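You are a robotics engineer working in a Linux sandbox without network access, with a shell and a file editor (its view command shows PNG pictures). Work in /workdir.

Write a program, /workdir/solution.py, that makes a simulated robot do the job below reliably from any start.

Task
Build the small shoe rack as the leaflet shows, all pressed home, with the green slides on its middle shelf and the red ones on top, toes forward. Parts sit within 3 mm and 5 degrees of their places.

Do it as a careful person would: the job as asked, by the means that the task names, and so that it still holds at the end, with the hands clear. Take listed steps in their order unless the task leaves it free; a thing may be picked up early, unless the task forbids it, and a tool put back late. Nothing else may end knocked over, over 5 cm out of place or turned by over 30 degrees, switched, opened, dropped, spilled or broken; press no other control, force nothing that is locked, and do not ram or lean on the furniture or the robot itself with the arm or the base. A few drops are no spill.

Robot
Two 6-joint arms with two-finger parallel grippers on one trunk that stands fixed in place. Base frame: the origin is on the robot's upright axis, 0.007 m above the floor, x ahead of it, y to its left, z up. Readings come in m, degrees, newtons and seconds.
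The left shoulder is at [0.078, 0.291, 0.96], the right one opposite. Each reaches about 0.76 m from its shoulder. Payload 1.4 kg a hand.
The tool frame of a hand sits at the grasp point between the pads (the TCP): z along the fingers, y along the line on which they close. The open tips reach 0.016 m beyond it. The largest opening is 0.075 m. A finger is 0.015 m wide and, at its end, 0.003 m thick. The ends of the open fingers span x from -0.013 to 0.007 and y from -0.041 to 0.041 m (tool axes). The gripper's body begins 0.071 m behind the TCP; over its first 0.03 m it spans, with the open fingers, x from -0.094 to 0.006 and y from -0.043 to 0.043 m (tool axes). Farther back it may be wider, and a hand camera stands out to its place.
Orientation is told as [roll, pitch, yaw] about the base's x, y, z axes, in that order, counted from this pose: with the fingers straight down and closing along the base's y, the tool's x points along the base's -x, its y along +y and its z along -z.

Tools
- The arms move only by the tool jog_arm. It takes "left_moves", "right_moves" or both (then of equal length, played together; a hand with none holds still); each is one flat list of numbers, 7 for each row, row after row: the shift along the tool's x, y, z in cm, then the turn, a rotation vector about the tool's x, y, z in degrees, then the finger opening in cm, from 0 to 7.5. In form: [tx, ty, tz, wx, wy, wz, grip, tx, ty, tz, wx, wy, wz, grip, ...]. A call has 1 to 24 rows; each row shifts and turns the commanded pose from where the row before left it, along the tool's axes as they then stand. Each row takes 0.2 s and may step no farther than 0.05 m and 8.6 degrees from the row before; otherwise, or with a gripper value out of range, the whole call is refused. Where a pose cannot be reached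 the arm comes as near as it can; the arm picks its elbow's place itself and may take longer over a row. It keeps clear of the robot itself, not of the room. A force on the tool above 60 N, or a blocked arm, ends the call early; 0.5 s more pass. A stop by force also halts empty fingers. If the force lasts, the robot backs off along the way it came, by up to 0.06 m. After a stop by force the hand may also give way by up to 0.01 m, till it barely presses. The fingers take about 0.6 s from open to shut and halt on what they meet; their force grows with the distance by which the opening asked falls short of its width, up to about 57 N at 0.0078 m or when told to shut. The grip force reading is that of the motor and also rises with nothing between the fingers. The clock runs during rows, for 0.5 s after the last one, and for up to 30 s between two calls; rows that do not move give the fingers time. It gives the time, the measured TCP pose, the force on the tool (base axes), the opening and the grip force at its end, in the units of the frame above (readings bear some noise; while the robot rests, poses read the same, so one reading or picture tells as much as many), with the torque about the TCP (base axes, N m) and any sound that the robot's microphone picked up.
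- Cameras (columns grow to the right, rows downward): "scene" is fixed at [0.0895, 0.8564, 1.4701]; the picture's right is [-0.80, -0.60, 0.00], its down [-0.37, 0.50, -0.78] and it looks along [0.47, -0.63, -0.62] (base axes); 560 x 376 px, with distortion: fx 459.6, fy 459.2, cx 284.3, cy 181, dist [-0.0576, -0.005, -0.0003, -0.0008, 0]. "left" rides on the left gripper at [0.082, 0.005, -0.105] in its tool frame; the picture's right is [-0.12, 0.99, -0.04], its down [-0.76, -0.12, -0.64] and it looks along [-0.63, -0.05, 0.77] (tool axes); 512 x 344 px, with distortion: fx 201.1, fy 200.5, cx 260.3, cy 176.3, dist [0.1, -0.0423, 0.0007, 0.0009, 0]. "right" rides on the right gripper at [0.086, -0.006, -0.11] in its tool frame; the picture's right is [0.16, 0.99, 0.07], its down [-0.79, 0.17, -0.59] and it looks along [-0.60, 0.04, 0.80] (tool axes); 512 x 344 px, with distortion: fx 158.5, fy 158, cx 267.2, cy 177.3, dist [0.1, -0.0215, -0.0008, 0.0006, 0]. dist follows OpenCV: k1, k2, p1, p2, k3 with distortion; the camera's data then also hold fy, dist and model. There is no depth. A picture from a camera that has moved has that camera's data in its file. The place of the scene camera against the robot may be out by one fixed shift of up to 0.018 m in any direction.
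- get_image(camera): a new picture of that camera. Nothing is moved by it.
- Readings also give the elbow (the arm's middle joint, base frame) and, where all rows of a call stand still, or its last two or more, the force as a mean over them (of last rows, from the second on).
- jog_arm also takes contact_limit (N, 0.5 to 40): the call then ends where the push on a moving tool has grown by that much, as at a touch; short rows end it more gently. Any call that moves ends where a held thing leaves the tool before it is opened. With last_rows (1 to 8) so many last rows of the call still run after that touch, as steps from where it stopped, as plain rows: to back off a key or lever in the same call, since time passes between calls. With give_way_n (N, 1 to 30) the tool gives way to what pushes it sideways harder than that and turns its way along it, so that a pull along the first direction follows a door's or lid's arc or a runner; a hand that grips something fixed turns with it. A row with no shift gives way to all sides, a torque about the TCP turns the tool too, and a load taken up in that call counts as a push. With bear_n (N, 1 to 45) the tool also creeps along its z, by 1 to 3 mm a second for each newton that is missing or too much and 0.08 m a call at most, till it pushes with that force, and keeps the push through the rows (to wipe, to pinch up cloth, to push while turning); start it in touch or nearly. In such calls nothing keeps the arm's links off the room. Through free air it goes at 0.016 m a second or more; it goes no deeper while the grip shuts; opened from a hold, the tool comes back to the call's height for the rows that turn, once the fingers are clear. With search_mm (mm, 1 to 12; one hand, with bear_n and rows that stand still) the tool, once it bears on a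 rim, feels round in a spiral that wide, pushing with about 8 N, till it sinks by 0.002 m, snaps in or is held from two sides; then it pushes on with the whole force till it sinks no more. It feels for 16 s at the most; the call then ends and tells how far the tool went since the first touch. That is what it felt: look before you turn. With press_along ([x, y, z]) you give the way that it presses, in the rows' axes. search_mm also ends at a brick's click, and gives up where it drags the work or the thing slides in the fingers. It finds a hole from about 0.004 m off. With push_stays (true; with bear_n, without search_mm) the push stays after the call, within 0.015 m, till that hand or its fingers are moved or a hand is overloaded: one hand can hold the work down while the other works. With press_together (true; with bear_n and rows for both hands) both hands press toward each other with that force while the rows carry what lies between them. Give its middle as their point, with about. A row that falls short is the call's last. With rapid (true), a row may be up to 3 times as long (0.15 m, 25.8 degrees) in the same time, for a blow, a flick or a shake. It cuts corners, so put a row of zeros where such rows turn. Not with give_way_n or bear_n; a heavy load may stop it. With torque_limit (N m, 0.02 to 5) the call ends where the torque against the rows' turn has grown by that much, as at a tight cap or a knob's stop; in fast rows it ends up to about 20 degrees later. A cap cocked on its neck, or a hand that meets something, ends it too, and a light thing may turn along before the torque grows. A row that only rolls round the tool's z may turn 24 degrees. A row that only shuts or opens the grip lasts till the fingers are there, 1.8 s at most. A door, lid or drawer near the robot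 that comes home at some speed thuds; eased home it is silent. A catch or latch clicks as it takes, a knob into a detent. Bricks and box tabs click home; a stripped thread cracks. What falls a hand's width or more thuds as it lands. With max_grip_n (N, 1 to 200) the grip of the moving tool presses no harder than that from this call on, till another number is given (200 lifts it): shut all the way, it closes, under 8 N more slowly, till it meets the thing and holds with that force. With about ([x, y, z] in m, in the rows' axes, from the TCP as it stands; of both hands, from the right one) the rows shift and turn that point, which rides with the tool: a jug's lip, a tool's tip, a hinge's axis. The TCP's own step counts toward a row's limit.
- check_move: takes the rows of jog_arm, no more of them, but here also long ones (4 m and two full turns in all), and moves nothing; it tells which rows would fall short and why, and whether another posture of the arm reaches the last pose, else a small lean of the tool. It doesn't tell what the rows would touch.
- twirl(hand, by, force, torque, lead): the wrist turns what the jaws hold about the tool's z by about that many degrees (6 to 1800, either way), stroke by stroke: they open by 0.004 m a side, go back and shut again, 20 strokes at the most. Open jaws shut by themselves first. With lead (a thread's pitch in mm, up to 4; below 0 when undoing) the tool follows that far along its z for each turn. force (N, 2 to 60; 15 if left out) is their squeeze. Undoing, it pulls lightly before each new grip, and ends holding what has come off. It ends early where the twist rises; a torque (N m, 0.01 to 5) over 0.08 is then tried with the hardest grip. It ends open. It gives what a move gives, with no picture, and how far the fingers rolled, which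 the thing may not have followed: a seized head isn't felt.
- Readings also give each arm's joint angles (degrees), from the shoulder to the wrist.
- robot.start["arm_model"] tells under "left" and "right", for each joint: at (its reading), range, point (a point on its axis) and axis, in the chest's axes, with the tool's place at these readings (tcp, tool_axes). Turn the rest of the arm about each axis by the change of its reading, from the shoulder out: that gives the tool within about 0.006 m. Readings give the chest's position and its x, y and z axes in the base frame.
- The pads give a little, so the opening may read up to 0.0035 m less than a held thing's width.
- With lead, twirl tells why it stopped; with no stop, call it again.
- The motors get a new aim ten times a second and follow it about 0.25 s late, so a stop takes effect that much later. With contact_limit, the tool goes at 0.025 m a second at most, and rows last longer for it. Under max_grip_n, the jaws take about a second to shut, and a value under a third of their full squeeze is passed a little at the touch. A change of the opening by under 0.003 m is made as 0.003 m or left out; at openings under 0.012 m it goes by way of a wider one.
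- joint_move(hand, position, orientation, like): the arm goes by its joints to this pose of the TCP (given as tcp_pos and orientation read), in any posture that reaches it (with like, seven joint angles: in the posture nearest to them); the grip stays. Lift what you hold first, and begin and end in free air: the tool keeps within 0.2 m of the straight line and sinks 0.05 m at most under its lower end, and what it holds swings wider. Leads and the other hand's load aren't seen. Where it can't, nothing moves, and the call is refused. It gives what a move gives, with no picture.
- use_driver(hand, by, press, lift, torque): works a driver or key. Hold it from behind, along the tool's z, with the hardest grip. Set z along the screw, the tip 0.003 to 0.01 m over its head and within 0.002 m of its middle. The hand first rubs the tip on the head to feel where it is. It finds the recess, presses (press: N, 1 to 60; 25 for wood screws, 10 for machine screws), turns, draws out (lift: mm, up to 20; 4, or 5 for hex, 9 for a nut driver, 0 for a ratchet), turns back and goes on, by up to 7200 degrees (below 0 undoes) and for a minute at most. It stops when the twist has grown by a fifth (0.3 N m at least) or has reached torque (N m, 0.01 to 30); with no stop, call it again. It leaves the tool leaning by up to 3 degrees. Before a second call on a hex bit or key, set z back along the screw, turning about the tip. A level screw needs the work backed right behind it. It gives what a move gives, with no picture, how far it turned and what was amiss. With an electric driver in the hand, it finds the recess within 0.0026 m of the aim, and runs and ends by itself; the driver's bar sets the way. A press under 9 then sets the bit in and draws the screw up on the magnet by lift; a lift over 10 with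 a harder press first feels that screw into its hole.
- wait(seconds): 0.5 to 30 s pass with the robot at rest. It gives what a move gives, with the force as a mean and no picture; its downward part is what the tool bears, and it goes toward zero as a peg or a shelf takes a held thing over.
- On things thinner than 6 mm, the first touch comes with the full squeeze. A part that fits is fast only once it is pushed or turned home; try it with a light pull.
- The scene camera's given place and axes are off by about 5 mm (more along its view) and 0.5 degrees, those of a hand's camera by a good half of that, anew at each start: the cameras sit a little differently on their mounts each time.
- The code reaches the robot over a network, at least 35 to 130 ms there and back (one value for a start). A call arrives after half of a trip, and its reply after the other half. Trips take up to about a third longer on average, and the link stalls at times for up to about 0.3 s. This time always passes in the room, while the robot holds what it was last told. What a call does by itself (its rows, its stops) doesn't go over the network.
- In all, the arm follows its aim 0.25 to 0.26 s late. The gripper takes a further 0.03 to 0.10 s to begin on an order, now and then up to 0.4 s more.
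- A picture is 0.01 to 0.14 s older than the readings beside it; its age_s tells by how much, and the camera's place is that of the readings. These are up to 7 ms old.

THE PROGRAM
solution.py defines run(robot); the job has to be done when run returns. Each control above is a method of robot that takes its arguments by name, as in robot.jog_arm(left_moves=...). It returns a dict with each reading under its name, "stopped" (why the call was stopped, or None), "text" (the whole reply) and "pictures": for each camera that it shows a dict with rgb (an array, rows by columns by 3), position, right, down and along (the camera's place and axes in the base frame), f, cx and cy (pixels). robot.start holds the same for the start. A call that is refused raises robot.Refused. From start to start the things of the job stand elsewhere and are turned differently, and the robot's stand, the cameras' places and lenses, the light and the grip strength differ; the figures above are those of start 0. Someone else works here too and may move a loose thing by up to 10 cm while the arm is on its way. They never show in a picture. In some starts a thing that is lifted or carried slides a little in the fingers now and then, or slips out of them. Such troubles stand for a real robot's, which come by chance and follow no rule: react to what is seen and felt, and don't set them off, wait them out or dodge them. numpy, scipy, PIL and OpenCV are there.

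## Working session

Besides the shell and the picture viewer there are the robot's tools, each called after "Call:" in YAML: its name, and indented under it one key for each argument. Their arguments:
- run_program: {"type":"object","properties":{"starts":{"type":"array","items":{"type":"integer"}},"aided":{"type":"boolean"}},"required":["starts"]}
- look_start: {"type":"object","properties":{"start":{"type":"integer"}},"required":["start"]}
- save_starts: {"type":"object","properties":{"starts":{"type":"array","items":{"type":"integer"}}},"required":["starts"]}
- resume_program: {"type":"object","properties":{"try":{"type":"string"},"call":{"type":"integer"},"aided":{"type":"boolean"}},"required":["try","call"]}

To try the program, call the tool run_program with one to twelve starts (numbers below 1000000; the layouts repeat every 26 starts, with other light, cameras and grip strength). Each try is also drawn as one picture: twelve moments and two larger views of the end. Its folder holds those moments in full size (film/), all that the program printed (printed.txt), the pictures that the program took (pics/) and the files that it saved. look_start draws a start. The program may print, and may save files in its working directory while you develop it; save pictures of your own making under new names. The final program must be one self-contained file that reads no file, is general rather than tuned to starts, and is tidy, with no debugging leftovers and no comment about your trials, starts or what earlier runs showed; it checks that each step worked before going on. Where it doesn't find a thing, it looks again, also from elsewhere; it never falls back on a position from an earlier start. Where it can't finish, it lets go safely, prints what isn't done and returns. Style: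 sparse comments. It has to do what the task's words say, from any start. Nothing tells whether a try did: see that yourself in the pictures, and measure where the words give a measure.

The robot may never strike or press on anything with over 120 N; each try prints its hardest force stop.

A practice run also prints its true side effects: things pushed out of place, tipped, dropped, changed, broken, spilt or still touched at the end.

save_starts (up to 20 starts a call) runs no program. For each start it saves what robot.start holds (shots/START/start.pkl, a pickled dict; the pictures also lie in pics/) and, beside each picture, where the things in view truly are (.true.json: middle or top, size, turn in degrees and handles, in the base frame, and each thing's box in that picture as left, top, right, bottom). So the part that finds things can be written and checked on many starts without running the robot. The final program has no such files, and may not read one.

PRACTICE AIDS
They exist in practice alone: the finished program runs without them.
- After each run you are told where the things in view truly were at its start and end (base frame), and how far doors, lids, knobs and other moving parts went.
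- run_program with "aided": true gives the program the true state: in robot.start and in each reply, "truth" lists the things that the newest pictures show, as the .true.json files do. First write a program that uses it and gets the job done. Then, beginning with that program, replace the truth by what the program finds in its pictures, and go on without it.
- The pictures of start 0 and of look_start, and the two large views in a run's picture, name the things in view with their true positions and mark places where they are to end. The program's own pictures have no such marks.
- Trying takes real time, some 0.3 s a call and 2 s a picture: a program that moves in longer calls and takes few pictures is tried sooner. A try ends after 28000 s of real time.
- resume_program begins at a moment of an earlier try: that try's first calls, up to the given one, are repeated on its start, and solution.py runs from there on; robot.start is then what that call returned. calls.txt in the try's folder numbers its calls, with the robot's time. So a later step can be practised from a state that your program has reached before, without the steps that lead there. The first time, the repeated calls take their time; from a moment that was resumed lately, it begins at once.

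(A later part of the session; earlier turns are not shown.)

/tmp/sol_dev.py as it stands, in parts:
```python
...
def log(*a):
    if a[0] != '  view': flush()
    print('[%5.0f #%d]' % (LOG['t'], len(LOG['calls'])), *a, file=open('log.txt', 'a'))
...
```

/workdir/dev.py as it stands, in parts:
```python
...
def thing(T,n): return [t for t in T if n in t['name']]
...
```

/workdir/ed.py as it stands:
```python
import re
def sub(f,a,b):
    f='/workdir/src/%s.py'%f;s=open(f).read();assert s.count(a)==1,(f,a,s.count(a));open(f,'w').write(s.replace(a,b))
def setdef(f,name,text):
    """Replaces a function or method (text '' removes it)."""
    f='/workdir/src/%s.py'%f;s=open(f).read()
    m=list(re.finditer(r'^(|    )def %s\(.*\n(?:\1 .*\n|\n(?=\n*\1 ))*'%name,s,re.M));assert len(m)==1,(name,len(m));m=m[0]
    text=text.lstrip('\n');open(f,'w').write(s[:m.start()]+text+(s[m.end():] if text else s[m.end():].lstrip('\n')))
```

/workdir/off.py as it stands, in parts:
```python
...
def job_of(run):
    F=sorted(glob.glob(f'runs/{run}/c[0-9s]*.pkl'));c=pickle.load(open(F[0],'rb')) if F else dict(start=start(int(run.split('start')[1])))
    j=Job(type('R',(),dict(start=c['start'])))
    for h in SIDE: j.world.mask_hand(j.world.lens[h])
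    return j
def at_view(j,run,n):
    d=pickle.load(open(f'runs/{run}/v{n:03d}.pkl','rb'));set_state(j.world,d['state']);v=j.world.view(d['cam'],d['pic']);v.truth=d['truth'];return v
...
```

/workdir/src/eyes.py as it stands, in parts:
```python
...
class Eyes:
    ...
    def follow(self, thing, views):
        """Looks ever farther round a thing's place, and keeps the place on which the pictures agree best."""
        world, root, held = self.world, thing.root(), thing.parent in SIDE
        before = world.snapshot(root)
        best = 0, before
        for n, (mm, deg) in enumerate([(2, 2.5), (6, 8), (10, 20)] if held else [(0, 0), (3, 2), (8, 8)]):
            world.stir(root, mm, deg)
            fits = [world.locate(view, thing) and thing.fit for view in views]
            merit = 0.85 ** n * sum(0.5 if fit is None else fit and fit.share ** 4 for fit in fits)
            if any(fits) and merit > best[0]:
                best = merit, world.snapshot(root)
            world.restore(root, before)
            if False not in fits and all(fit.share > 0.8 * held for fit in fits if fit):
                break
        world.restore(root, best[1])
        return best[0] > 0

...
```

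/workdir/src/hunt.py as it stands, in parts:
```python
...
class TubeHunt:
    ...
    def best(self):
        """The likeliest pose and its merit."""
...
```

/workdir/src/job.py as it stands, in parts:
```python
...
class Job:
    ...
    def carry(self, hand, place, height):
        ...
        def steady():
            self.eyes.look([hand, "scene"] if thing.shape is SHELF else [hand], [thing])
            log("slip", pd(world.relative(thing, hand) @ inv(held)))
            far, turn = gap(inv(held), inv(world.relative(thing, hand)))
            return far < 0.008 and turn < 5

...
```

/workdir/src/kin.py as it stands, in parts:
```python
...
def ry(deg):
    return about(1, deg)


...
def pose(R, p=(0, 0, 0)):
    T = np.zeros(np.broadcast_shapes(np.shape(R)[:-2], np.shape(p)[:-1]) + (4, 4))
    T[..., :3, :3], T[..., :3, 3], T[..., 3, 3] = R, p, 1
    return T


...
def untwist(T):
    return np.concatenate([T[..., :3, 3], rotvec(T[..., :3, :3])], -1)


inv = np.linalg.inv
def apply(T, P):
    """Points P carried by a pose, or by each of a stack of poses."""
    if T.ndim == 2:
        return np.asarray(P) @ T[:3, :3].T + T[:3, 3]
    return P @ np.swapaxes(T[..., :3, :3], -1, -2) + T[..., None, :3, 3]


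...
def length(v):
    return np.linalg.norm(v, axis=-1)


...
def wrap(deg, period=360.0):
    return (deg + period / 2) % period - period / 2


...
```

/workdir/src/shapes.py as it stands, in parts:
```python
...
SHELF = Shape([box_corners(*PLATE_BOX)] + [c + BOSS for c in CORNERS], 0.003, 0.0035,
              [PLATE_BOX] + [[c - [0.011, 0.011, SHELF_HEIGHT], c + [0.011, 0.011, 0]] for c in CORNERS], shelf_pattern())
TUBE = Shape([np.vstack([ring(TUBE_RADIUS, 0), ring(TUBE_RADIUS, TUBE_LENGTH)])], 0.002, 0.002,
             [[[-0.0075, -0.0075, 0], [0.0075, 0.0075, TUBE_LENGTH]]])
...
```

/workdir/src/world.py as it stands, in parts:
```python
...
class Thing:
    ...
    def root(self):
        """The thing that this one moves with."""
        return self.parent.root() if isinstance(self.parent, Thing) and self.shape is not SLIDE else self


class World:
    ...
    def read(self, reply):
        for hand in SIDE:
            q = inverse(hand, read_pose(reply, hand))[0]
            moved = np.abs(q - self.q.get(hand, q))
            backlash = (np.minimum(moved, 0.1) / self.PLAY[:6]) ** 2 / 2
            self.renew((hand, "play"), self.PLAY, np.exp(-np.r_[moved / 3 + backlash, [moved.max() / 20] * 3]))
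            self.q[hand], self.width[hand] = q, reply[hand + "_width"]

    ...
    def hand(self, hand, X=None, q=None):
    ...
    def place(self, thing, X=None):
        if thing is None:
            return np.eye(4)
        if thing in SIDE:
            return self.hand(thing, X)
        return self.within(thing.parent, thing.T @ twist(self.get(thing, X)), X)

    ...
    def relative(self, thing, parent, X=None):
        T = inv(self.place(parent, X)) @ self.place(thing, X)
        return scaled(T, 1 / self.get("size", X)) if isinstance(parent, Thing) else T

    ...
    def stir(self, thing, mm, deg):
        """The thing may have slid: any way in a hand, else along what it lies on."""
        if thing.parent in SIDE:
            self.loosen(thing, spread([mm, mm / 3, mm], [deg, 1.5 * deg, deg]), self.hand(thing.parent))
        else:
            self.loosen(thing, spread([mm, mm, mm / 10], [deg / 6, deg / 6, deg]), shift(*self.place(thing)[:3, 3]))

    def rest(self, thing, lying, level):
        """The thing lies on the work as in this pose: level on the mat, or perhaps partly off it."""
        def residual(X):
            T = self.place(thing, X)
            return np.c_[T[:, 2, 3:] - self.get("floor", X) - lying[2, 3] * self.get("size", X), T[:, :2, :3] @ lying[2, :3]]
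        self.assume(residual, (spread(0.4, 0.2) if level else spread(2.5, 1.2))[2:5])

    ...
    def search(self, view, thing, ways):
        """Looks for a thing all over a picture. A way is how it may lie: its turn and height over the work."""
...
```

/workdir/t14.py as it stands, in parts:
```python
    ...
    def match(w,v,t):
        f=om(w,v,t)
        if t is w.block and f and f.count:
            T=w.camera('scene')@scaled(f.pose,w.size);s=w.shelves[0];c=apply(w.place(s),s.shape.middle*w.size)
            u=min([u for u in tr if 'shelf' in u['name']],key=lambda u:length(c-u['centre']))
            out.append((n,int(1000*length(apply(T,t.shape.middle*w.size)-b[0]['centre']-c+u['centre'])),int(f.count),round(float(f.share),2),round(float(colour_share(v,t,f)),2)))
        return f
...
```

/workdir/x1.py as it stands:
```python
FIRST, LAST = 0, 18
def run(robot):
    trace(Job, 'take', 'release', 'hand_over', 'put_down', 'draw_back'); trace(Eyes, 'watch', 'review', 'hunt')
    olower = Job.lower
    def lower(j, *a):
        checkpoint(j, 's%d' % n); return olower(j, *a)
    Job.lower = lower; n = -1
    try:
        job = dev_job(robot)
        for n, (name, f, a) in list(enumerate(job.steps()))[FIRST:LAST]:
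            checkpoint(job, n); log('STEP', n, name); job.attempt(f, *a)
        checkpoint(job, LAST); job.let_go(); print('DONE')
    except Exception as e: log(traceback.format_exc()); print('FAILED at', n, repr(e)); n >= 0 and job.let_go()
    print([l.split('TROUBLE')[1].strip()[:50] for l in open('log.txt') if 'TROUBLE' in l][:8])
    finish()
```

View /workdir/v/a.png

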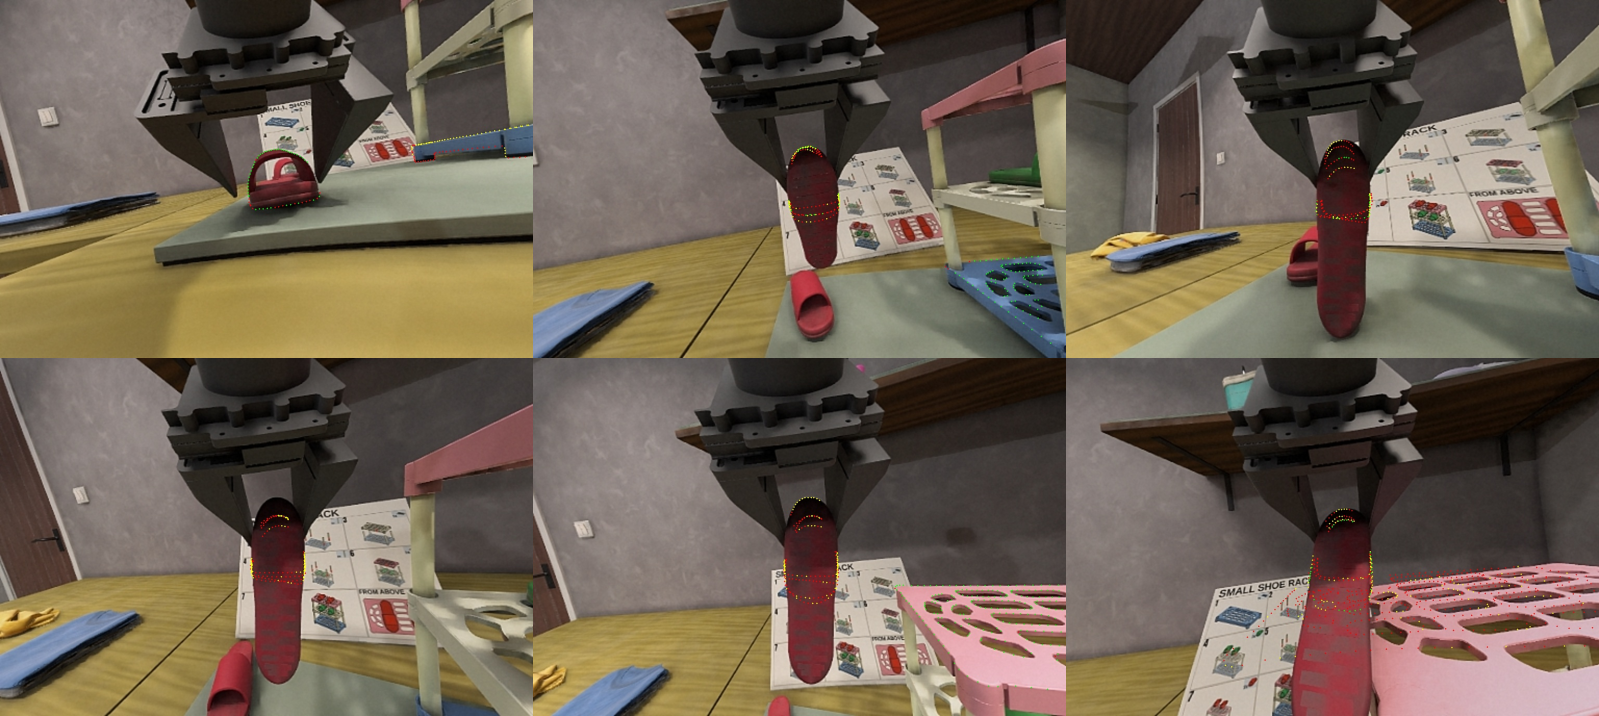

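```bash
cd /workdir && cat src/plan.py
```

```text
# ---------------------------------------------------------------- choosing grips and places

NEVER, NARROW, BATCH = 1000.0, 0.005, 5000
SAME = {TUBE: np.array([flip @ pose(rz(a)) for flip in (np.eye(4), pose(rx(180), TUBE_LENGTH * UP)) for a in range(0, 360, 15)]),
        SHELF: pose(rz([0, 180])), SLIDE: np.eye(4)[None]}
# How far to the side the fingers may come down: a slide's soft, round strap makes way for them.
NUDGES = {TUBE: np.zeros(1), SHELF: np.zeros(1), SLIDE: np.array([0, -0.003, 0.003, -0.006, 0.006])}


class Grip:
    """A hand's pose in a thing, the opening to come with, the width that it holds, and its drawback."""

    def __init__(self, T, opening, width, cost):
        self.T, self.opening, self.width, self.cost = T, opening, width, cost


def grips_for(shape, s):
    if shape is TUBE:
        return [Grip(pose(tool_axes(0, tilt), (TUBE_LENGTH * s - 0.016) * UP) @ shift(z=-short), 0.04, 2 * TUBE_RADIUS * s,
                     cost + (tilt < 0)) for tilt in range(-90, 91, 6) for short, cost in ((0, 0), (0.008, 3.2), (0.011, 14))]
    if shape is SLIDE:
        strap = [Grip(pose(tool_axes(heading, tilt), np.array([0.017 + way * back, 0, 0.024]) * s), OPEN, SLIDE_WIDTH * s,
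                      abs(tilt - 15) / 40 + 60 * back)
                 for heading, way in ((0, -1), (180, 1)) for tilt in (-20, 0, 15, 25, *range(33, 75, 4)) for back in (0, 0.012)]
        aslant = [Grip(pose(rx(lean) @ tool_axes(heading, tilt), (x * s, 0, 0.029)), OPEN, SLIDE_WIDTH * s, 6 + abs(lean) / 3)
                  for heading, x in ((0, 0.011), (180, 0.023)) for tilt in (0, 15, 30, 38, 46) for lean in (-16, -8, 8, 16)]
        heel = [Grip(pose(tool_axes(0, tilt), (x * s, 0, 0.005)) @ shift(*-FINGERTIP), OPEN, 0.047 * s, 12)
                for x in (-0.02, -0.036) for tilt in range(20, 50, 5)]
        return strap + aslant + heel
    rim = [Grip(pose(tool_axes(heading, tilt), (0, RIM_AT * s, 0)), 0.026, 0.0134 * s, abs(tilt - 15) / 40)
           for heading in (0, 180) for tilt in range(-18, 55, 3)]
    edge = [Grip(pose(tool_axes(heading, 90) @ rz(roll), np.array([x, 0.002 - SHELF_HALF[1], -SKIRT / 2]) * s), 0.04, SKIRT * s,
                 1 + abs(heading - 90) / 60 + 15 * abs(x))
            for heading in range(45, 136, 15) for roll in (-90, 90) for x in (-0.05, 0, 0.05)]
    rib = [Grip(pose(tool_axes(heading, tilt), (SLOT_PITCH[0] / 2 * s, heading / 90 * (tilt - 21) * 0.00018, -0.009)) @ shift(-0.0015, 0, -0.016),
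                0.03, 0.008 * s, 12 + abs(tilt - 21) / 40) for heading in (-90, 90) for tilt in range(0, 55, 3)]
    return rim + edge + rib


def way_off(T):
    """The way that a hand leaves a grip: up, or backwards if one finger is much lower than the other."""
    return np.where(np.abs(T[..., 2, 1:2]) < 0.4, UP, -T[..., :3, 2])


def backed(T, distance):
    return pose(T[..., :3, :3], T[..., :3, 3] + np.asarray(distance)[..., None] * way_off(T))


class Planner:
    def __init__(self, world):
        self.world = world
        self.whim = 0.0  # chance's part in a choice, so that what has failed isn't tried for ever

    def grips(self, thing, hand):
        """The grips at which the hand's body stays off the thing itself."""
        s = self.world.size
        body = hand_balls(OPEN, self.world.mount[hand][:3, 3])[FINGER_BALLS:]
        grips = grips_for(thing.shape, s)
        centres = apply(np.array([grip.T for grip in grips]), body[:, :3])
        room = np.min([box_distance(centres, box * s) for box in thing.shape.boxes], 0) - body[:, 3]
        return [grip for grip, free in zip(grips, room.min(1)) if free > 0.006]

    def rate(self, hand, poses, opening, skip=(), bearing_on=None, margin=1.0):
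        """Cost of each hand pose, by the room for the joints and round the arm, there and on the way in."""
        world, flat = self.world, poses.reshape(-1, 4, 4)
        if len(flat) > BATCH:
            batches = np.array_split(flat, 1 + len(flat) // BATCH)
            return np.concatenate([self.rate(hand, batch, opening, skip, bearing_on, margin) for batch in batches]).reshape(poses.shape[:-2])
        cost, live = np.zeros(len(flat)), np.flatnonzero(inverse(hand, flat)[1] > -20)
        floor = min([world.floor] + [world.outline(thing)[:, 2].min() + 0.001 for thing in skip if thing.placed()])
        boxes = (*world.boxes(skip), floor)
        for distance in (0, 0.04):
            if not len(live):
                break
            q, room = world.joints_for(hand, backed(flat[live], distance))
            if bearing_on is not None and not distance:
                give = yielding(hand, q, apply(flat[live], bearing_on[None])[:, 0])
                cost[live] += 3 * length(give[:, 3:])
                room = np.minimum(room, 10 + joint_room(q + 45 * give))
            live, q, room = (a[room > 4 * margin] for a in (live, q, room))
            centres, radii = world.balls(hand, q, opening)
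            fingers, body = (clearance(centres[:, part], radii[part], *boxes) for part in np.s_[:FINGER_BALLS, FINGER_BALLS:])
            own = self_distance(centres[:, HAND_BALLS], radii[HAND_BALLS], centres[:, UPPER_ARM_BALLS])
            clear = np.min([fingers + 0.006, body, own], 0)
            cost[live] += 0.012 / np.clip(clear, 0.001, 0.025) + 150 * np.maximum(0.018 - body, 0)
            cost[live] += 8 / np.minimum(room, 30) + (q[:, 0] / 70) ** 4
            live = live[clear > 0.006 * margin]
        result = np.full(len(flat), NEVER)
        result[live] = cost[live]
        return result.reshape(poses.shape[:-2])

    def rate_grips(self, hand, thing, places, grips, pressing=False, margin=1.0):
        """Costs by place, grip and way round."""
        turns = scaled(SAME[thing.shape], self.world.size)
        poses = places[..., None, None, :, :] @ turns @ np.array([grip.T for grip in grips])[:, None]
        bearing_on = np.zeros(3) if pressing and thing.shape is TUBE else None
        cost = self.rate(hand, poses, max(grip.width for grip in grips) + NARROW, [thing], bearing_on, margin)
        askew = 25 * poses[..., 2, 1] ** 2 * (thing.shape is TUBE)
        own = np.array([grip.cost / 2 for grip in grips])
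        if bearing_on is not None:  # a tube that lies back between the fingers can't be seen going in
            own += [NEVER * (apply(inv(grip.T), TUBE.middle)[0] < -0.025) for grip in grips]
        return cost + askew + own[:, None]

    def turned(self, thing, grip, way):
        return Grip(scaled(SAME[thing.shape][way], self.world.size) @ grip.T, grip.opening, grip.width, grip.cost)

    def pick(self, things, goal):
        """The hand, thing and grip that get to the goal with the least trouble."""
        options = []
        grips = {hand: self.grips(things[0], hand) for hand in SIDE}
        ahead = {hand: self.rate_grips(hand, things[0], goal, grips[hand], True).min(1) for hand in SIDE}
        if things[0].shape is SLIDE:
            ahead = self.relay(things[0], goal)[0]
        if things[0].shape is SHELF:
            edge = {hand: min(cost for cost, grip in zip(ahead[hand], grips[hand]) if abs(grip.T[2, 1]) > 0.7) for hand in SIDE}
            ahead = {hand: np.minimum(ahead[hand], [4 + edge[OTHER[hand]] + 6 * grip.cost for grip in grips[hand]]) for hand in SIDE}
        for hand, (rank, thing) in itertools.product(SIDE, enumerate(thing for thing in things if thing.placed())):
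            nudges = NUDGES[thing.shape]
            cost = self.rate_grips(hand, thing, self.world.place(thing) @ shift(y=nudges), grips[hand])
            cost = (cost + 1500 * np.abs(nudges)[:, None, None]).min(0) + np.minimum(ahead[hand], 30)[:, None]
            cost += self.whim * self.world.rng.normal(3, 1, cost.shape)
            if self.world.roofed(thing):
                exits = shift(*np.vstack([far * ASLANT[far * ASLANT[:, 2] < 0.06] for far in (0.06, 0.11)]).T) @ self.world.place(thing)
                cost += self.rate_grips(hand, thing, exits[self.free(thing, exits, 0.01)], grips[hand]).min(0, initial=NEVER)
            g, way = np.unravel_index(cost.argmin(), cost.shape)
            if cost.min() < NEVER:
                in_the_way = thing in self.world.fallen() or self.world.place(thing)[2, 3] > self.world.floor + STOREY
                options.append((cost.min() + 0.6 * (rank // 2) - 100 * in_the_way, hand, thing, self.turned(thing, grips[hand][g], way)))
        if not options:
            raise Trouble(f"no hand can take the {things[0].name}")
        return min(options, key=lambda option: option[0])[1:]

    def present_grip(self, hand):
        thing = self.world.held(hand)
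        return Grip(inv(self.world.relative(thing, hand)), thing.girth + 0.012, thing.girth, 0)

    def delivery(self, hand, goal):
        """The way round in which the hand can bring what it holds to the goal, or None."""
        thing = self.world.held(hand)
        cost = self.rate_grips(hand, thing, goal, [self.present_grip(hand)], True, 0.4)[0]
        return SAME[thing.shape][cost.argmin()] if cost.min() < NEVER else None

    def push_options(self, hand, thing, point):
        """Ways for a hand's shut fingers to bear down on a point: cost, pose in the thing, spot of the hand, its arm's balls."""
        world, options = self.world, []
        ways = [(FINGERTIP, range(0, 88 if thing.shape is SHELF else 43, 3))]
        ways += [(np.array([FINGER_FRONT, 0, z]), [90]) for z in (-0.04, -0.025, -0.01) if thing.shape is TUBE]
        for spot, tilts in ways:
            poses = pose(tool_axes(*combinations(range(-120, 121, 3), tilts)), point) @ shift(*-spot)
            cost = self.rate(hand, shift(z=0.006) @ poses, 0, bearing_on=spot)
            options += [(c, T, spot) for c, T in zip(cost, poses) if c < NEVER]
        return [(cost, inv(world.place(thing)) @ T, spot, world.balls(hand, world.joints_for(hand, T)[0], 0))
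                for cost, T, spot in sorted(options, key=lambda option: option[0])[:60]]

    def pushes(self, thing, points):
        """For each of one or two points (the left one first) a hand, its pose in the thing and the spot that bears."""
        choices = []
        for hands in itertools.combinations(SIDE, len(points)):
            options = [[(hand, *option) for option in self.push_options(hand, thing, point)] for hand, point in zip(hands, points)]
            choices += itertools.product(*options)
        for choice in sorted(choices, key=lambda choice: sum(option[1] for option in choice)):
            if len(choice) == 1 or ball_distance(*choice[0][4], *choice[1][4]) > 0.04:
                return [(hand, T, spot) for hand, _, T, spot, _ in choice]
        raise Trouble(f"no hand can press the {thing.name}")

    def entry(self, hand, thing, grip):
        """The widest opening at which the fingers keep off the things around, and the hand's pose in the thing for it."""
        world, options = self.world, []
        for nudge, opening in itertools.product(NUDGES[thing.shape], np.linspace(grip.opening, grip.width + NARROW, 6)):
            T = shift(y=nudge) @ grip.T
            centres, radii = world.balls(hand, world.joints_for(hand, world.place(thing) @ T)[0], opening)
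            clear = clearance(centres[:FINGER_BALLS], radii[:FINGER_BALLS], *world.boxes([thing]), 0)
            options.append((min(clear, 0.002) - abs(nudge) / 2, opening, T))
        return max(options, key=lambda option: option[0])[1:]

    def onward(self, hand, thing, goal, count):
        """The best grips and their costs; with a goal, those that suit it, also if they come out a little off."""
        grips = self.grips(thing, hand)
        if goal is None:
            costs = self.world.rng.normal([3 + grip.cost for grip in grips], 0.5)
        else:
            costs = self.rate_grips(hand, thing, goal @ shift(*np.vstack([0 * UP, ring(0.005, 0, 4)]).T), grips, True).min(-1)
            costs = np.where(costs[0] < NEVER, np.minimum(costs, costs[0] + 8).mean(0), NEVER)
        best = np.argsort(costs)[:count]
        return [grips[g] for g in best], costs[best]

    def free(self, thing, places, margin, skip=()):
        points = apply(places, thing.shape.points * self.world.size)
        return clearance(points, 0, *self.world.boxes([thing, *skip]), 0) > margin

    def offers(self, hand):
        """Places in free air where the hand can hold out what it has: a shelf level, a tube roughly so."""
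        world, thing, held = self.world, self.world.held(hand), self.present_grip(hand)
        *spot, heading, tilt = world.rng.uniform([0.22, -0.4, 0.14, -180, 0], [0.6, 0.4, 0.42, 180, 75], (60000, 5)).T
        turns = rz(heading) if thing.shape is SHELF else tool_axes(heading, tilt) @ held.T[:3, :3].T
        places = shift(z=world.floor) @ shift(*spot) @ pose(turns)
        fit = (inverse(hand, places @ held.T)[1] > 10) & (apply(places, box_corners(*thing.shape.boxes[0]))[..., 0].min(1) > 0.15)
        places = places[fit & ((np.abs(places[:, 2, 2]) < 0.7) | (thing.shape is SHELF))]
        return places[self.free(thing, places, 0.03)][:500 if thing.shape is SHELF else 150]

    def meeting(self, giver, goal):
        """Where one hand holds a thing out, and the grip with which the other takes it."""
        world, taker = self.world, OTHER[giver]
        thing, held, places = world.held(giver), self.present_grip(giver), self.offers(giver)
        grips, ahead = self.onward(taker, thing, goal, 70 if thing.shape is SHELF else 14)
        poses = scaled(SAME[thing.shape], world.size) @ np.array([grip.T for grip in grips])[:, None]
        balls = {hand: hand_balls(0.04, world.mount[hand][:3, 3]) for hand in SIDE}
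        apart = ball_distance(apply(poses, balls[taker][:, :3]), balls[taker][:, 3], apply(held.T, balls[giver][:, :3]), balls[giver][:, 3])
        cost = self.rate_grips(taker, thing, places, grips) + ahead[:, None] + NEVER * (apart < 0.015) + 0.2 / np.clip(apart, 0.015, 0.06)
        cost += (self.rate(giver, places @ held.T, held.opening, [thing]) + ~self.free(thing, places, 0.05))[:, None, None]
        for k, g, way in zip(*np.unravel_index(np.argsort(cost, None)[:(cost < NEVER).sum()], cost.shape)):
            theirs = world.balls(giver, world.joints_for(giver, backed(places[k] @ held.T, [0, 0.04]))[0], 0.04)
            ours = world.balls(taker, world.joints_for(taker, backed(places[k] @ poses[g, way], [0, 0.05]))[0], 0.04)
            if ball_distance(*ours, theirs[0].reshape(-1, 3), np.tile(theirs[1], 2)).min() > min(0.03, 0.8 * apart[g, way]):
                return places[k], self.turned(thing, grips[g], way)
        return None

    def stations(self, thing):
        """Free places to put a thing down: on the work, on the block or on a shelf."""
        world, n = self.world, 8000 if thing.shape is SHELF else 1500
        spots = list(world.ground_spots(n))
        for support in world.shelves[1:] + [world.block]:
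            covered = any(tube.done and tube.parent is support for tube in world.tubes)
            if thing.shape is SLIDE and support.placed() and not covered:
                top = support.shape.boxes[0, 1] * world.size
                spots += list(apply(world.place(support), top * world.rng.uniform([-0.7, -0.4, 1], [0.7, 0.4, 1], (n // 15, 3))))
        places = pose(rz(world.rng.uniform(0, 360, len(spots))), spots) @ scaled(lying(thing), world.size)
        return places[self.free(thing, shift(z=0.01) @ places, 0.008)]

    def relay(self, thing, goal):
        """Costs of getting to the goal, by way of places to grip anew: for each hand's grips, and for those places."""
        places, direct, here = self.stations(thing), {}, {}
        for hand in SIDE:
            grips = self.grips(thing, hand)
            direct[hand] = self.rate_grips(hand, thing, goal, grips, True).min(-1)
            here[hand] = self.rate_grips(hand, thing, places, grips).min(-1)
        ahead = direct
        for _ in range(3):
            onward = 2 + np.min([(here[hand] + ahead[hand]).min(1) for hand in SIDE], 0)
            ahead = {hand: np.minimum(direct[hand], (here[hand] + onward[:, None]).min(0, initial=NEVER)) for hand in SIDE}
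        return ahead, places, onward

    def station(self, hand, goal):
        """Where to put down what the hand holds; with a goal, on the way there. What can't be laid flat is set on one end."""
        thing, held = self.world.held(hand), self.present_grip(hand)
        places, onward = (self.stations(thing), 0) if goal is None else self.relay(thing, goal)[1:]
        for tip in [np.eye(3)] + [turn(way * deg) for deg in (20, 45) for turn in (ry, rx) for way in (1, -1)]:
            lift = -apply(lying(thing) @ pose(tip), thing.shape.points)[:, 2].min() * self.world.size
            tipped = shift(z=lift) @ places @ pose(tip)
            cost = onward + self.rate(hand, tipped @ held.T, held.opening, [thing])
            if (cost < NEVER).any():
                return tipped[cost.argmin()]
        return None
```

```bash
cd /workdir && cat > t37.py <<'EOF'
import glob,re,numpy as np,collections
st=collections.defaultdict(list)
for f in sorted(glob.glob('runs/0[34]*_start*/log.txt')):
    L=open(f).read().split('\n')
    for i,l in enumerate(L):
        m=re.search(r'> take (\w+) (\w+ slide)(\d) tilt (\d+)',l)
        if not m: continue
        w=None;bad=False;slips=[]
        for k in L[i+1:i+40]:
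            if '> release' in k or '> watch' in k or 'TROUBLE' in k: break
            if '] width' in k: w=float(k.split('width')[1].split()[0])/float(k.split('width')[1].split()[1])
            if w and re.search(r'!(gr|re)'+m[3],k): bad=True
            if '] slip' in k: slips.append(np.abs(np.array(re.findall(r'-?\d+\.\d*',k.split('slip')[1]),float)[3:]).max())
        if w and slips:
            st[int(m[4])//10*10].append((max(slips),bad))
            if max(slips)>5 or bad: print(f,l[:13],m[1],m[4],round(w,2),bad,slips[:4])
for k in sorted(st): a=np.array(st[k]);print(k,len(a),(a[:,0]>5).sum(),a[:,1].sum())
EOF
python t37.py; sed -n 95,184p src/shapes.py
```

```text
runs/030_start26/log.txt [  330 #259]  left 41 0.79 True [np.float64(0.58), np.float64(0.77), np.float64(0.78)]
runs/030_start26/log.txt [  373 #296]  left 15 0.8 True [np.float64(5.4), np.float64(0.32)]
runs/030_start26/log.txt [  807 #664]  right 15 0.79 True [np.float64(4.72), np.float64(4.65), np.float64(4.65)]
runs/030_start26/log.txt [  848 #686]  left 57 0.74 True [np.float64(0.13), np.float64(0.14), np.float64(0.33)]
runs/030_start26/log.txt [  898 #723]  right 33 0.79 True [np.float64(9.47), np.float64(0.51), np.float64(0.71), np.float64(0.53)]
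runs/030_start28/log.txt [  398 #284]  right 49 0.77 True [np.float64(0.35), np.float64(0.48), np.float64(3.05)]
runs/030_start28/log.txt [  617 #475]  left 45 0.77 True [np.float64(5.79), np.float64(0.23)]
runs/030_start28/log.txt [  692 #538]  left 45 0.77 True [np.float64(5.7), np.float64(0.21)]
runs/030_start28/log.txt [  903 #734]  left 45 0.77 True [np.float64(4.15), np.float64(0.15)]
runs/030_start28/log.txt [  989 #806]  left 45 0.77 True [np.float64(5.26), np.float64(0.18)]
runs/030_start37/log.txt [  348 #280]  left 33 0.73 True [np.float64(2.36), np.float64(2.46)]
runs/030_start37/log.txt [  636 #521]  left 33 0.8 True [np.float64(2.81), np.float64(0.24)]
runs/030_start37/log.txt [  766 #638]  left 41 0.79 True [np.float64(3.59), np.float64(3.6), np.float64(3.66), np.float64(3.57)]
runs/030_start37/log.txt [ 1015 #864]  right 25 0.79 True [np.float64(8.13), np.float64(0.15)]
runs/030_start37/log.txt [ 1161 #983]  right 25 0.8 True [np.float64(7.56), np.float64(1.24)]
runs/030_start42/log.txt [  371 #288]  right 25 0.81 True [np.float64(8.64), np.float64(0.33), np.float64(4.78)]
runs/030_start42/log.txt [  747 #583]  left 45 0.79 True [np.float64(2.39), np.float64(2.4), np.float64(2.31)]
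runs/031_start1/log.txt [  503 #366]  right 15 0.78 True [np.float64(1.51), np.float64(1.37)]
runs/031_start28/log.txt [ 1556 #1070] right 57 0.72 True [np.float64(10.78), np.float64(0.41)]
runs/031_start5/log.txt [  406 #302]  left 33 0.75 True [np.float64(4.76), np.float64(4.9), np.float64(0.52)]
runs/031_start8/log.txt [  311 #242]  left 25 0.77 True [np.float64(8.32), np.float64(0.17)]
runs/032_start59/log.txt [  325 #234]  right 15 0.72 True [np.float64(8.89), np.float64(0.65), np.float64(0.61), np.float64(0.78)]
runs/032_start59/log.txt [  800 #587]  left 15 0.64 True [np.float64(1.61)]
runs/032_start59/log.txt [  888 #644]  right 49 0.62 True [np.float64(0.0), np.float64(6.57), np.float64(0.29), np.float64(0.43)]
runs/032_start64/log.txt [  430 #321]  right 47 0.81 True [np.float64(5.78), np.float64(0.15), np.float64(3.26)]
runs/032_start70/log.txt [  378 #301]  left 33 0.73 True [np.float64(0.86), np.float64(2.87), np.float64(2.98)]
runs/032_start70/log.txt [  431 #340]  right 45 0.74 True [np.float64(2.4), np.float64(2.35), np.float64(2.35), np.float64(2.29)]
runs/032_start71/log.txt [  411 #302]  right 15 0.75 True [np.float64(2.36), np.float64(2.36), np.float64(2.31)]
runs/032_start72/log.txt [  957 #675]  right 47 0.77 True [np.float64(1.39), np.float64(2.04), np.float64(2.27)]
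runs/034_start108/log.txt [  408 #302]  left 25 0.8 True [np.float64(1.34), np.float64(1.31)]
runs/034_start108/log.txt [  532 #392]  left 41 0.81 True [np.float64(2.91), np.float64(0.18), np.float64(0.29)]
runs/034_start108/log.txt [ 1044 #811]  right 15 0.8 True [np.float64(0.73), np.float64(0.83), np.float64(0.83)]
runs/034_start110/log.txt [  338 #268]  left 25 0.74 True [np.float64(2.9), np.float64(2.95), np.float64(2.94)]
runs/034_start114/log.txt [  426 #324]  right 15 0.82 True [np.float64(2.03)]
runs/034_start125/log.txt [  435 #308]  left 15 0.83 True [np.float64(1.03), np.float64(1.03), np.float64(1.53)]
runs/034_start128/log.txt [  357 #275]  left 25 0.74 True [np.float64(0.14), np.float64(0.33), np.float64(3.04)]
runs/034_start128/log.txt [  426 #324]  right 0 0.78 True [np.float64(0.83), np.float64(0.74), np.float64(0.74)]
runs/035_start127/log.txt [  524 #422]  right 33 0.82 True [np.float64(4.27), np.float64(0.62), np.float64(0.77)]
runs/035_start127/log.txt [  560 #445]  left 41 0.79 True [np.float64(15.19), np.float64(0.09), np.float64(0.26)]
runs/036_start132/log.txt [  437 #321]  right 15 0.82 True [np.float64(0.31), np.float64(3.31)]
runs/036_start132/log.txt [  990 #717]  right 53 0.78 True [np.float64(0.78), np.float64(2.15), np.float64(2.06)]
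runs/036_start142/log.txt [  357 #269]  right 15 0.79 True [np.float64(4.68)]
runs/036_start142/log.txt [  440 #329]  right 47 0.8 True [np.float64(2.88), np.float64(3.23), np.float64(0.26), np.float64(0.38)]
runs/036_start144/log.txt [ 1050 #838]  right 49 0.67 True [np.float64(0.22), np.float64(1.67), np.float64(0.82), np.float64(1.06)]
runs/036_start145/log.txt [  335 #262]  left 25 0.77 True [np.float64(0.37), np.float64(2.25), np.float64(2.24)]
runs/036_start147/log.txt [  374 #300]  left 15 0.64 True [np.float64(0.29), np.float64(0.29), np.float64(0.17)]
runs/036_start149/log.txt [  343 #272]  right 25 0.75 True [np.float64(2.33), np.float64(2.53), np.float64(2.51)]
runs/036_start150/log.txt [  997 #793]  right 47 0.78 True [np.float64(2.63), np.float64(2.15), np.float64(2.02)]
runs/036_start153/log.txt [  389 #298]  right 49 0.78 True [np.float64(0.23), np.float64(3.08)]
runs/039_start209/log.txt [  886 #673]  left 49 0.75 True [np.float64(1.3), np.float64(0.85), np.float64(0.68)]
runs/041_start14/log.txt [  480 #350]  right 15 0.79 True [np.float64(0.51), np.float64(0.49), np.float64(13.11), np.float64(12.12)]
runs/041_start17/log.txt [  377 #291]  right 15 0.71 True [np.float64(0.86), np.float64(1.92)]
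runs/041_start17/log.txt [  411 #311]  left 15 0.69 True [np.float64(0.18), np.float64(0.18), np.float64(0.41)]
runs/041_start19/log.txt [  370 #266]  right 25 0.71 True [np.float64(0.55), np.float64(1.06), np.float64(1.36)]
runs/041_start21/log.txt [  390 #306]  left 15 0.81 True [np.float64(0.48), np.float64(0.55), np.float64(7.06), np.float64(0.09)]
runs/041_start21/log.txt [ 1042 #788]  left 37 0.75 True [np.float64(1.05), np.float64(2.43), np.float64(3.04)]
runs/042_start18/log.txt [  947 #716]  left 49 0.77 True [np.float64(2.3)]
runs/042_start18/log.txt [ 1066 #795]  left 45 0.78 True [np.float64(0.76), np.float64(0.9), np.float64(2.31), np.float64(1.2)]
runs/042_start25/log.txt [ 1164 #815]  left 45 0.83 True [np.float64(0.46), np.float64(3.32), np.float64(3.31)]
runs/043_start20/log.txt [ 1123 #801]  right 53 0.78 True [np.float64(0.29), np.float64(0.42), np.float64(2.81), np.float64(3.02)]
runs/043_start27/log.txt [  460 #345]  right 25 0.78 True [np.float64(4.0)]
runs/043_start29/log.txt [ 1478 #1114] left 45 0.78 True [np.float64(0.5), np.float64(0.54), np.float64(0.52), np.float64(5.83)]
runs/043_start31/log.txt [  521 #345]  right 41 0.67 True [np.float64(0.32), np.float64(1.41)]
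runs/044_start41/log.txt [  325 #245]  left 25 0.67 True [np.float64(5.55), np.float64(1.7), np.float64(2.05)]
runs/044_start43/log.txt [  402 #314]  left 15 0.65 True [np.float64(3.18), np.float64(0.85), np.float64(1.12), np.float64(1.27)]
runs/044_start45/log.txt [ 1009 #792]  left 53 0.72 True [np.float64(5.3), np.float64(9.09), np.float64(0.0), np.float64(0.0)]
runs/044_start45/log.txt [ 1138 #860]  right 41 0.69 True [np.float64(4.93), np.float64(5.08), np.float64(0.22)]
runs/044_start47/log.txt [  412 #331]  right 15 0.73 True [np.float64(0.91), np.float64(4.04)]
runs/044_start47/log.txt [  856 #665]  left 49 0.76 True [np.float64(0.0), np.float64(0.0), np.float64(0.0)]
runs/044_start47/log.txt [  940 #720]  left 37 0.72 True [np.float64(0.22), np.float64(0.22), np.float64(0.5)]
runs/044_start49/log.txt [  328 #249]  right 15 0.78 True [np.float64(2.48)]
0 21 0 1.0
10 122 4 19.0
20 105 5 12.0
30 77 1 8.0
40 127 8 26.0
50 32 2 5.0
60 8 0 0.0
70 1 0 0.0


class Shape:
    """Edges to look for, and boxes (low, high corner) that hide or stop other things."""

    def __init__(self, pieces, step, inset, boxes, pattern=None):
        self.pieces, self.step, self.inset, self.pattern = pieces, step, inset, pattern
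        self.boxes = np.array(boxes, float)
        self.middle = (self.boxes[:, 0].min(0) + self.boxes[:, 1].max(0)) / 2
        grids = [combinations(*[np.linspace(a, b, int((b - a) / 0.03) + 2) for a, b in box.T]) for box in self.boxes]
        self.points = np.vstack([np.stack(g, 1) for g in grids])
        marks = self.points if pattern is None else pattern[:, :3]
        self.marks = marks[np.random.default_rng(0).permutation(len(marks))[:40]]

    def edges(self, eye, squash=1.0):
        if self.pattern is not None and eye[2] > 0.12 * length(eye):
            return self.pattern
        return silhouette([piece * [1, squash, 1] for piece in self.pieces], eye, self.step)


PLATE_BOX = [[*-SHELF_HALF, -SKIRT], [*SHELF_HALF, 0]]
BLOCK_BOX = [[*-BLOCK_HALF, 0], [*BLOCK_HALF, BLOCK_HEIGHT]]
BOSS = np.vstack([ring(BOSS_RADIUS, 0), ring(BOSS_RADIUS, -SHELF_HEIGHT)])
SHELF = Shape([box_corners(*PLATE_BOX)] + [c + BOSS for c in CORNERS], 0.003, 0.0035,
              [PLATE_BOX] + [[c - [0.011, 0.011, SHELF_HEIGHT], c + [0.011, 0.011, 0]] for c in CORNERS], shelf_pattern())
TUBE = Shape([np.vstack([ring(TUBE_RADIUS, 0), ring(TUBE_RADIUS, TUBE_LENGTH)])], 0.002, 0.002,
             [[[-0.0075, -0.0075, 0], [0.0075, 0.0075, TUBE_LENGTH]]])
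BLOCK = Shape([box_corners(*BLOCK_BOX)], 0.003, 0.004, [BLOCK_BOX])
SLIDE = Shape(slide_pieces(), 0.0025, 0.005, [[[-SLIDE_HALF, -0.022, 0], [SLIDE_HALF, 0.022, SOLE]],
                                             [[STRAP[0], -0.027, 0], [STRAP[1], 0.027, 0.032]],
                                             [[STRAP[0], -0.018, 0], [STRAP[1], 0.018, SLIDE_HEIGHT]]])

# A finger's sections along the tool's z: where its back edge lies and how thick it is at its front.
FINGER_Z = np.array([-0.072, -0.056, -0.040, -0.020, -0.008, 0.0, 0.007, 0.013, 0.016])
FINGER_BACK = np.array([-0.068, -0.056, -0.0437, -0.0304, -0.023, -0.0178, -0.0114, -0.0059, -0.002])
FINGER_THICK = np.array([0.029, 0.028, 0.0198, 0.0111, 0.0069, 0.0057, 0.0045, 0.0034, 0.003])
FINGER_FRONT = 0.005
FINGERTIP = np.array([0.003, 0, 0.016])
FINGER_GAP = np.array([[x, 0, z] for z, back in zip(FINGER_Z[::2], FINGER_BACK[::2]) for x in (back, FINGER_FRONT)])
FINGER_BALLS, HAND_BALLS, UPPER_ARM_BALLS = 36, slice(-13), slice(-13, -8)


def finger_edges(width):
    z = np.linspace(-0.039, 0.0125, 24)
    rows = []
    for side in (1, -1):
        back = np.stack([np.interp(z, FINGER_Z, FINGER_BACK), 0 * z + side * width / 2, z], 1)
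        outer = np.stack([0 * z + FINGER_FRONT, side * (width / 2 + np.interp(z, FINGER_Z, FINGER_THICK)), z], 1)
        for P, way in ((back, -side), (outer, side)):
            rows.append(np.c_[P, unit(np.gradient(P, axis=0)), np.tile([0, way, 0, 0], (len(z), 1))])
        rows.append([[0.0043, side * (width / 2 + 0.0013), 0.016, 0, 1, 0, 0.6, 0, 0.8, 0]] * 3)
    return np.vstack(rows)


def hand_pieces(width):
    """Convex pieces of a hand that its own camera sees."""
    pieces = [box_corners((-0.094, -0.052, -0.094), (0.006, 0.052, -0.066)),
              box_corners((-0.08, -0.04, -0.16), (-0.004, 0.04, -0.09))]
    for side in (1, -1):
        y = side * width / 2
        cuts = np.array([[[back, y, z], [FINGER_FRONT, y, z], [FINGER_FRONT, y + side * thick, z]]
                         for z, back, thick in zip(FINGER_Z, FINGER_BACK, FINGER_THICK)])
        pieces += [cuts[:4].reshape(-1, 3), cuts[3:].reshape(-1, 3)]
    return pieces


def hand_balls(width, camera):
    """Balls (x, y, z, radius) that fill a hand."""
    balls = []
    for z in (0.0135, 0.005, -0.006, -0.019, -0.035, -0.057):
        back, thick = np.interp(z, FINGER_Z, FINGER_BACK), np.interp(z, FINGER_Z, FINGER_THICK)
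        for x, r in ((FINGER_FRONT - thick / 2, thick / 2), (back / 2, thick / 3), (back + thick / 4, thick / 4)):
            balls += [[x, side * (width / 2 + r), z, r + 0.001] for side in (1, -1)]
    balls += [[x, y, -0.085, 0.018] for x in (-0.08, -0.044, -0.008) for y in (-0.034, 0, 0.034)]
    balls += [[-0.087, y, -0.075, 0.011] for y in (-0.045, 0.045)]
    balls += [[-0.044, 0, z, 0.036] for z in (-0.11, -0.14)]
    balls += [[*(camera + [0.006, 0, -0.016]), 0.02]]
    balls += [[x, camera[1] / 2, -0.127, 0.01] for x in (0.01, 0.035, 0.06)]
    return np.array(balls)


def link_balls(joints, axes):
    """Centres and radii of balls that fill an arm's links."""
    _, shoulder, elbow, fore, wrist, _ = np.moveaxis(joints, -2, 0)
    ahead, motor = unit(fore - elbow), 0.06 * axes[..., 4, :]
    crook = elbow + 0.045 * ahead + 0.05 * np.cross(ahead, axes[..., 1, :])
    centres = [shoulder + t * (elbow - shoulder) for t in (0.2, 0.4, 0.6, 0.8, 1)]
    centres += [crook + t * (fore - crook) for t in (0, 0.25, 0.5, 0.75, 1)]
    centres += [wrist, wrist + motor, (fore + wrist) / 2 + motor]
    return np.stack(centres, -2), np.array([0.046] * 7 + [0.04] * 6)
```

```bash
cd /workdir && python - <<'EOF'
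from ed import *
sub('world','''    def rest(self, thing, lying, level):''','''    def swings(self, thing):
        """Turns about the line between the pads by which a held thing may have swung down."""
        x, _, z = apply(thing.T, thing.shape.middle * self.size)
        down = -self.hand(thing.parent)[2, :3]
        most = wrap(np.degrees(np.arctan2(down[0], down[2]) - np.arctan2(x, z)))
        return np.sign(most) * np.arange(30, min(abs(most), 90) + 10, 25)

    def rest(self, thing, lying, level):''')
sub('eyes','''        for n, (mm, deg) in enumerate([(2, 2.5), (6, 8), (10, 20)] if held else [(0, 0), (3, 2), (8, 8)]):
            world.stir(root, mm, deg)
''','''        trials = [(0, 0, 0), (3, 2, 0), (8, 8, 0)]
        if held:
            trials = [(2, 2.5, 0), (6, 8, 0), (10, 20, 0)] + [(6, 8, swing) for swing in world.swings(thing)]
        for n, (mm, deg, swing) in enumerate(trials):
            root.T = pose(ry(swing)) @ root.T
            world.stir(root, mm, deg)
''')
sub('eyes','merit = 0.85 ** n *','merit = 0.85 ** min(n, 3) *')
EOF
cat > t38.py <<'EOF'
from off import *
import re
jobs={}
for f in sorted(glob.glob('runs/0[34]*_start*/log.txt')):
    run=f.split('/')[1]
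    if run<'032': continue
    for l in open(f):
        m=re.search(r'view (\d+) (left|right) (.*)',l)
        if not m: continue
        for k in set(re.findall(r'!(?:gr|re|tu|cr|pi)(\d+)\(',m[3])):
            try: d=pickle.load(open(f'runs/{run}/v{int(m[1]):03d}.pkl','rb'))
            except: continue
            if d['state']['things'][int(k)][2]!=m[2]: continue
            if run not in jobs: jobs={run:job_of(run)}
            j=jobs[run];w=j.world;th=w.things[int(k)]
            out=[]
            for use in (0,1):
                v=at_view(j,run,int(m[1]));T0=w.relative(th,m[2])
                sw=w.swings(th)
                if not len(sw): break
                if not use: w.swings=lambda t:[]
                w.rng=np.random.default_rng(0);th.fit=None
                r=j.eyes.follow(th,[v])
                if not use: del w.swings
                fit=w.match(v,th)
                c=apply(w.place(th),th.shape.middle*w.size)
                e=min([length(c-u['centre']) for u in v.truth if th.name in u['name'] and 'block' not in u['name']] or [-.001])
                out.append((r,np.degrees(untwist(w.relative(th,m[2])@inv(T0))[4]),fit.share if fit else 0,e*1000))
            if out and (abs(out[0][1]-out[1][1])>3 or out[1][3]>20): print(run,m[1],th.name,sw,*['%d %.0f %.2f e%.0f |'%o for o in out],flush=True)
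EOF
timeout 570 python t38.py
```

```text
036_start144 264 green slide [30. 55. 80.] 1 -1 0.63 e1 | 1 4 0.72 e3 |
036_start144 268 green slide [30. 55. 80.] 1 -1 0.62 e1 | 1 4 0.61 e3 |
036_start144 481 red slide [30. 55. 80.] 1 2 0.64 e5 | 1 20 0.73 e13 |
036_start147 300 pink shelf [30. 55. 80.] 1 1 0.71 e6 | 1 79 0.00 e117 |
036_start147 303 pink shelf [30. 55. 80.] 1 1 0.72 e6 | 1 74 0.93 e113 |
036_start147 308 pink shelf [30. 55. 80.] 0 -0 0.00 e14 | 1 5 0.99 e13 |
036_start147 310 pink shelf [30. 55.] 0 0 0.00 e10 | 1 37 0.91 e40 |
037_start12 49 red slide [30. 55. 80.] 0 0 0.04 e9 | 1 32 0.67 e6 |
037_start12 50 red slide [30. 55. 80.] 0 0 0.16 e26 | 0 0 0.13 e26 |
041_start19 135 green slide [30. 55. 80.] 1 4 0.68 e16 | 1 14 0.83 e14 |
041_start21 166 green slide [30. 55. 80.] 1 0 0.64 e6 | 1 8 0.83 e7 |
042_start34 347 tube [-30. -55.] 0 0 0.27 e150 | 1 -49 0.76 e136 |
042_start38 436 tube [-30.] 0 -0 0.32 e25 | 0 -0 0.32 e25 |
043_start29 304 green slide [-30. -55. -80.] 0 0 0.05 e49 | 0 0 0.03 e49 |
043_start29 306 green slide [-30. -55. -80.] 0 0 0.06 e43 | 0 0 0.07 e43 |
043_start29 570 red slide [30. 55. 80.] 1 0 0.84 e21 | 1 0 0.84 e21 |
043_start29 578 red slide [30. 55. 80.] 1 0 0.94 e20 | 1 0 0.94 e20 |
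043_start29 581 red slide [30. 55. 80.] 1 4 0.98 e20 | 1 4 0.98 e20 |
043_start29 587 red slide [30. 55. 80.] 1 -0 0.92 e20 | 1 -0 0.92 e20 |
043_start29 600 red slide [30. 55. 80.] 1 -1 0.81 e20 | 1 -1 0.81 e20 |
043_start29 602 red slide [30. 55. 80.] 1 2 0.90 e21 | 1 2 0.90 e21 |
043_start29 606 red slide [30. 55. 80.] 1 0 0.90 e21 | 1 0 0.90 e21 |
044_start45 398 red slide [30. 55. 80.] 1 -6 0.61 e42 | 1 58 0.92 e22 |
044_start45 399 red slide [30. 55. 80.] 1 -4 0.67 e44 | 1 -4 0.67 e44 |
044_start45 400 red slide [30. 55. 80.] 1 1 0.56 e33 | 1 81 0.80 e19 |
044_start45 401 red slide [30. 55.] 1 -27 0.61 e48 | 1 80 0.76 e21 |
044_start45 402 red slide [30. 55.] 1 -6 0.65 e42 | 1 -6 0.67 e42 |
044_start45 403 red slide [30. 55.] 1 8 0.75 e29 | 1 8 0.74 e29 |
044_start45 404 red slide [30.] 1 10 0.64 e31 | 1 10 0.62 e31 |
044_start45 406 red slide [-30.] 1 2 0.67 e28 | 1 2 0.67 e28 |
```

```bash
cd /workdir && python - <<'EOF'
from ed import *
sub('eyes','''[(6, 8, swing) for swing in world.swings(thing)]''','''[(6, 8, swing) for swing in world.swings(thing) if thing.shape is not SHELF]''')
sub('eyes','''            if any(fits) and merit > best[0]:''','''            if any(fit and fit.share > 0.8 * bool(swing) for fit in fits) and merit > best[0]:''')
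sub('job','''[hand, "scene"] if thing.shape is SHELF else [hand]''','''[hand] if thing.shape is TUBE else [hand, "scene"]''')
EOF
cat build.py; python build.py x1.py
```

```text
"""build.py [experiment.py [checkpoint.pkl]]"""
import sys,base64,zlib,pickle
s=''.join(open(f'/workdir/src/{m}.py').read() for m in 'kin shapes cam world arms hunt eyes plan job'.split())
if len(sys.argv)>1:
    s+=open('/workdir/src/devhooks.py').read()+open(sys.argv[1]).read()
    if len(sys.argv)>2:
        b=open(sys.argv[2],'rb').read();s+='\nRESUME = %r\n'%base64.b64encode(zlib.compress(b));print('call',pickle.loads(b)['call'])
else:
    s=''.join(l for l in s.splitlines(True) if not l.lstrip().startswith('log('))
compile(s,'solution.py','exec');open('/workdir/solution.py','w').write(s)
```

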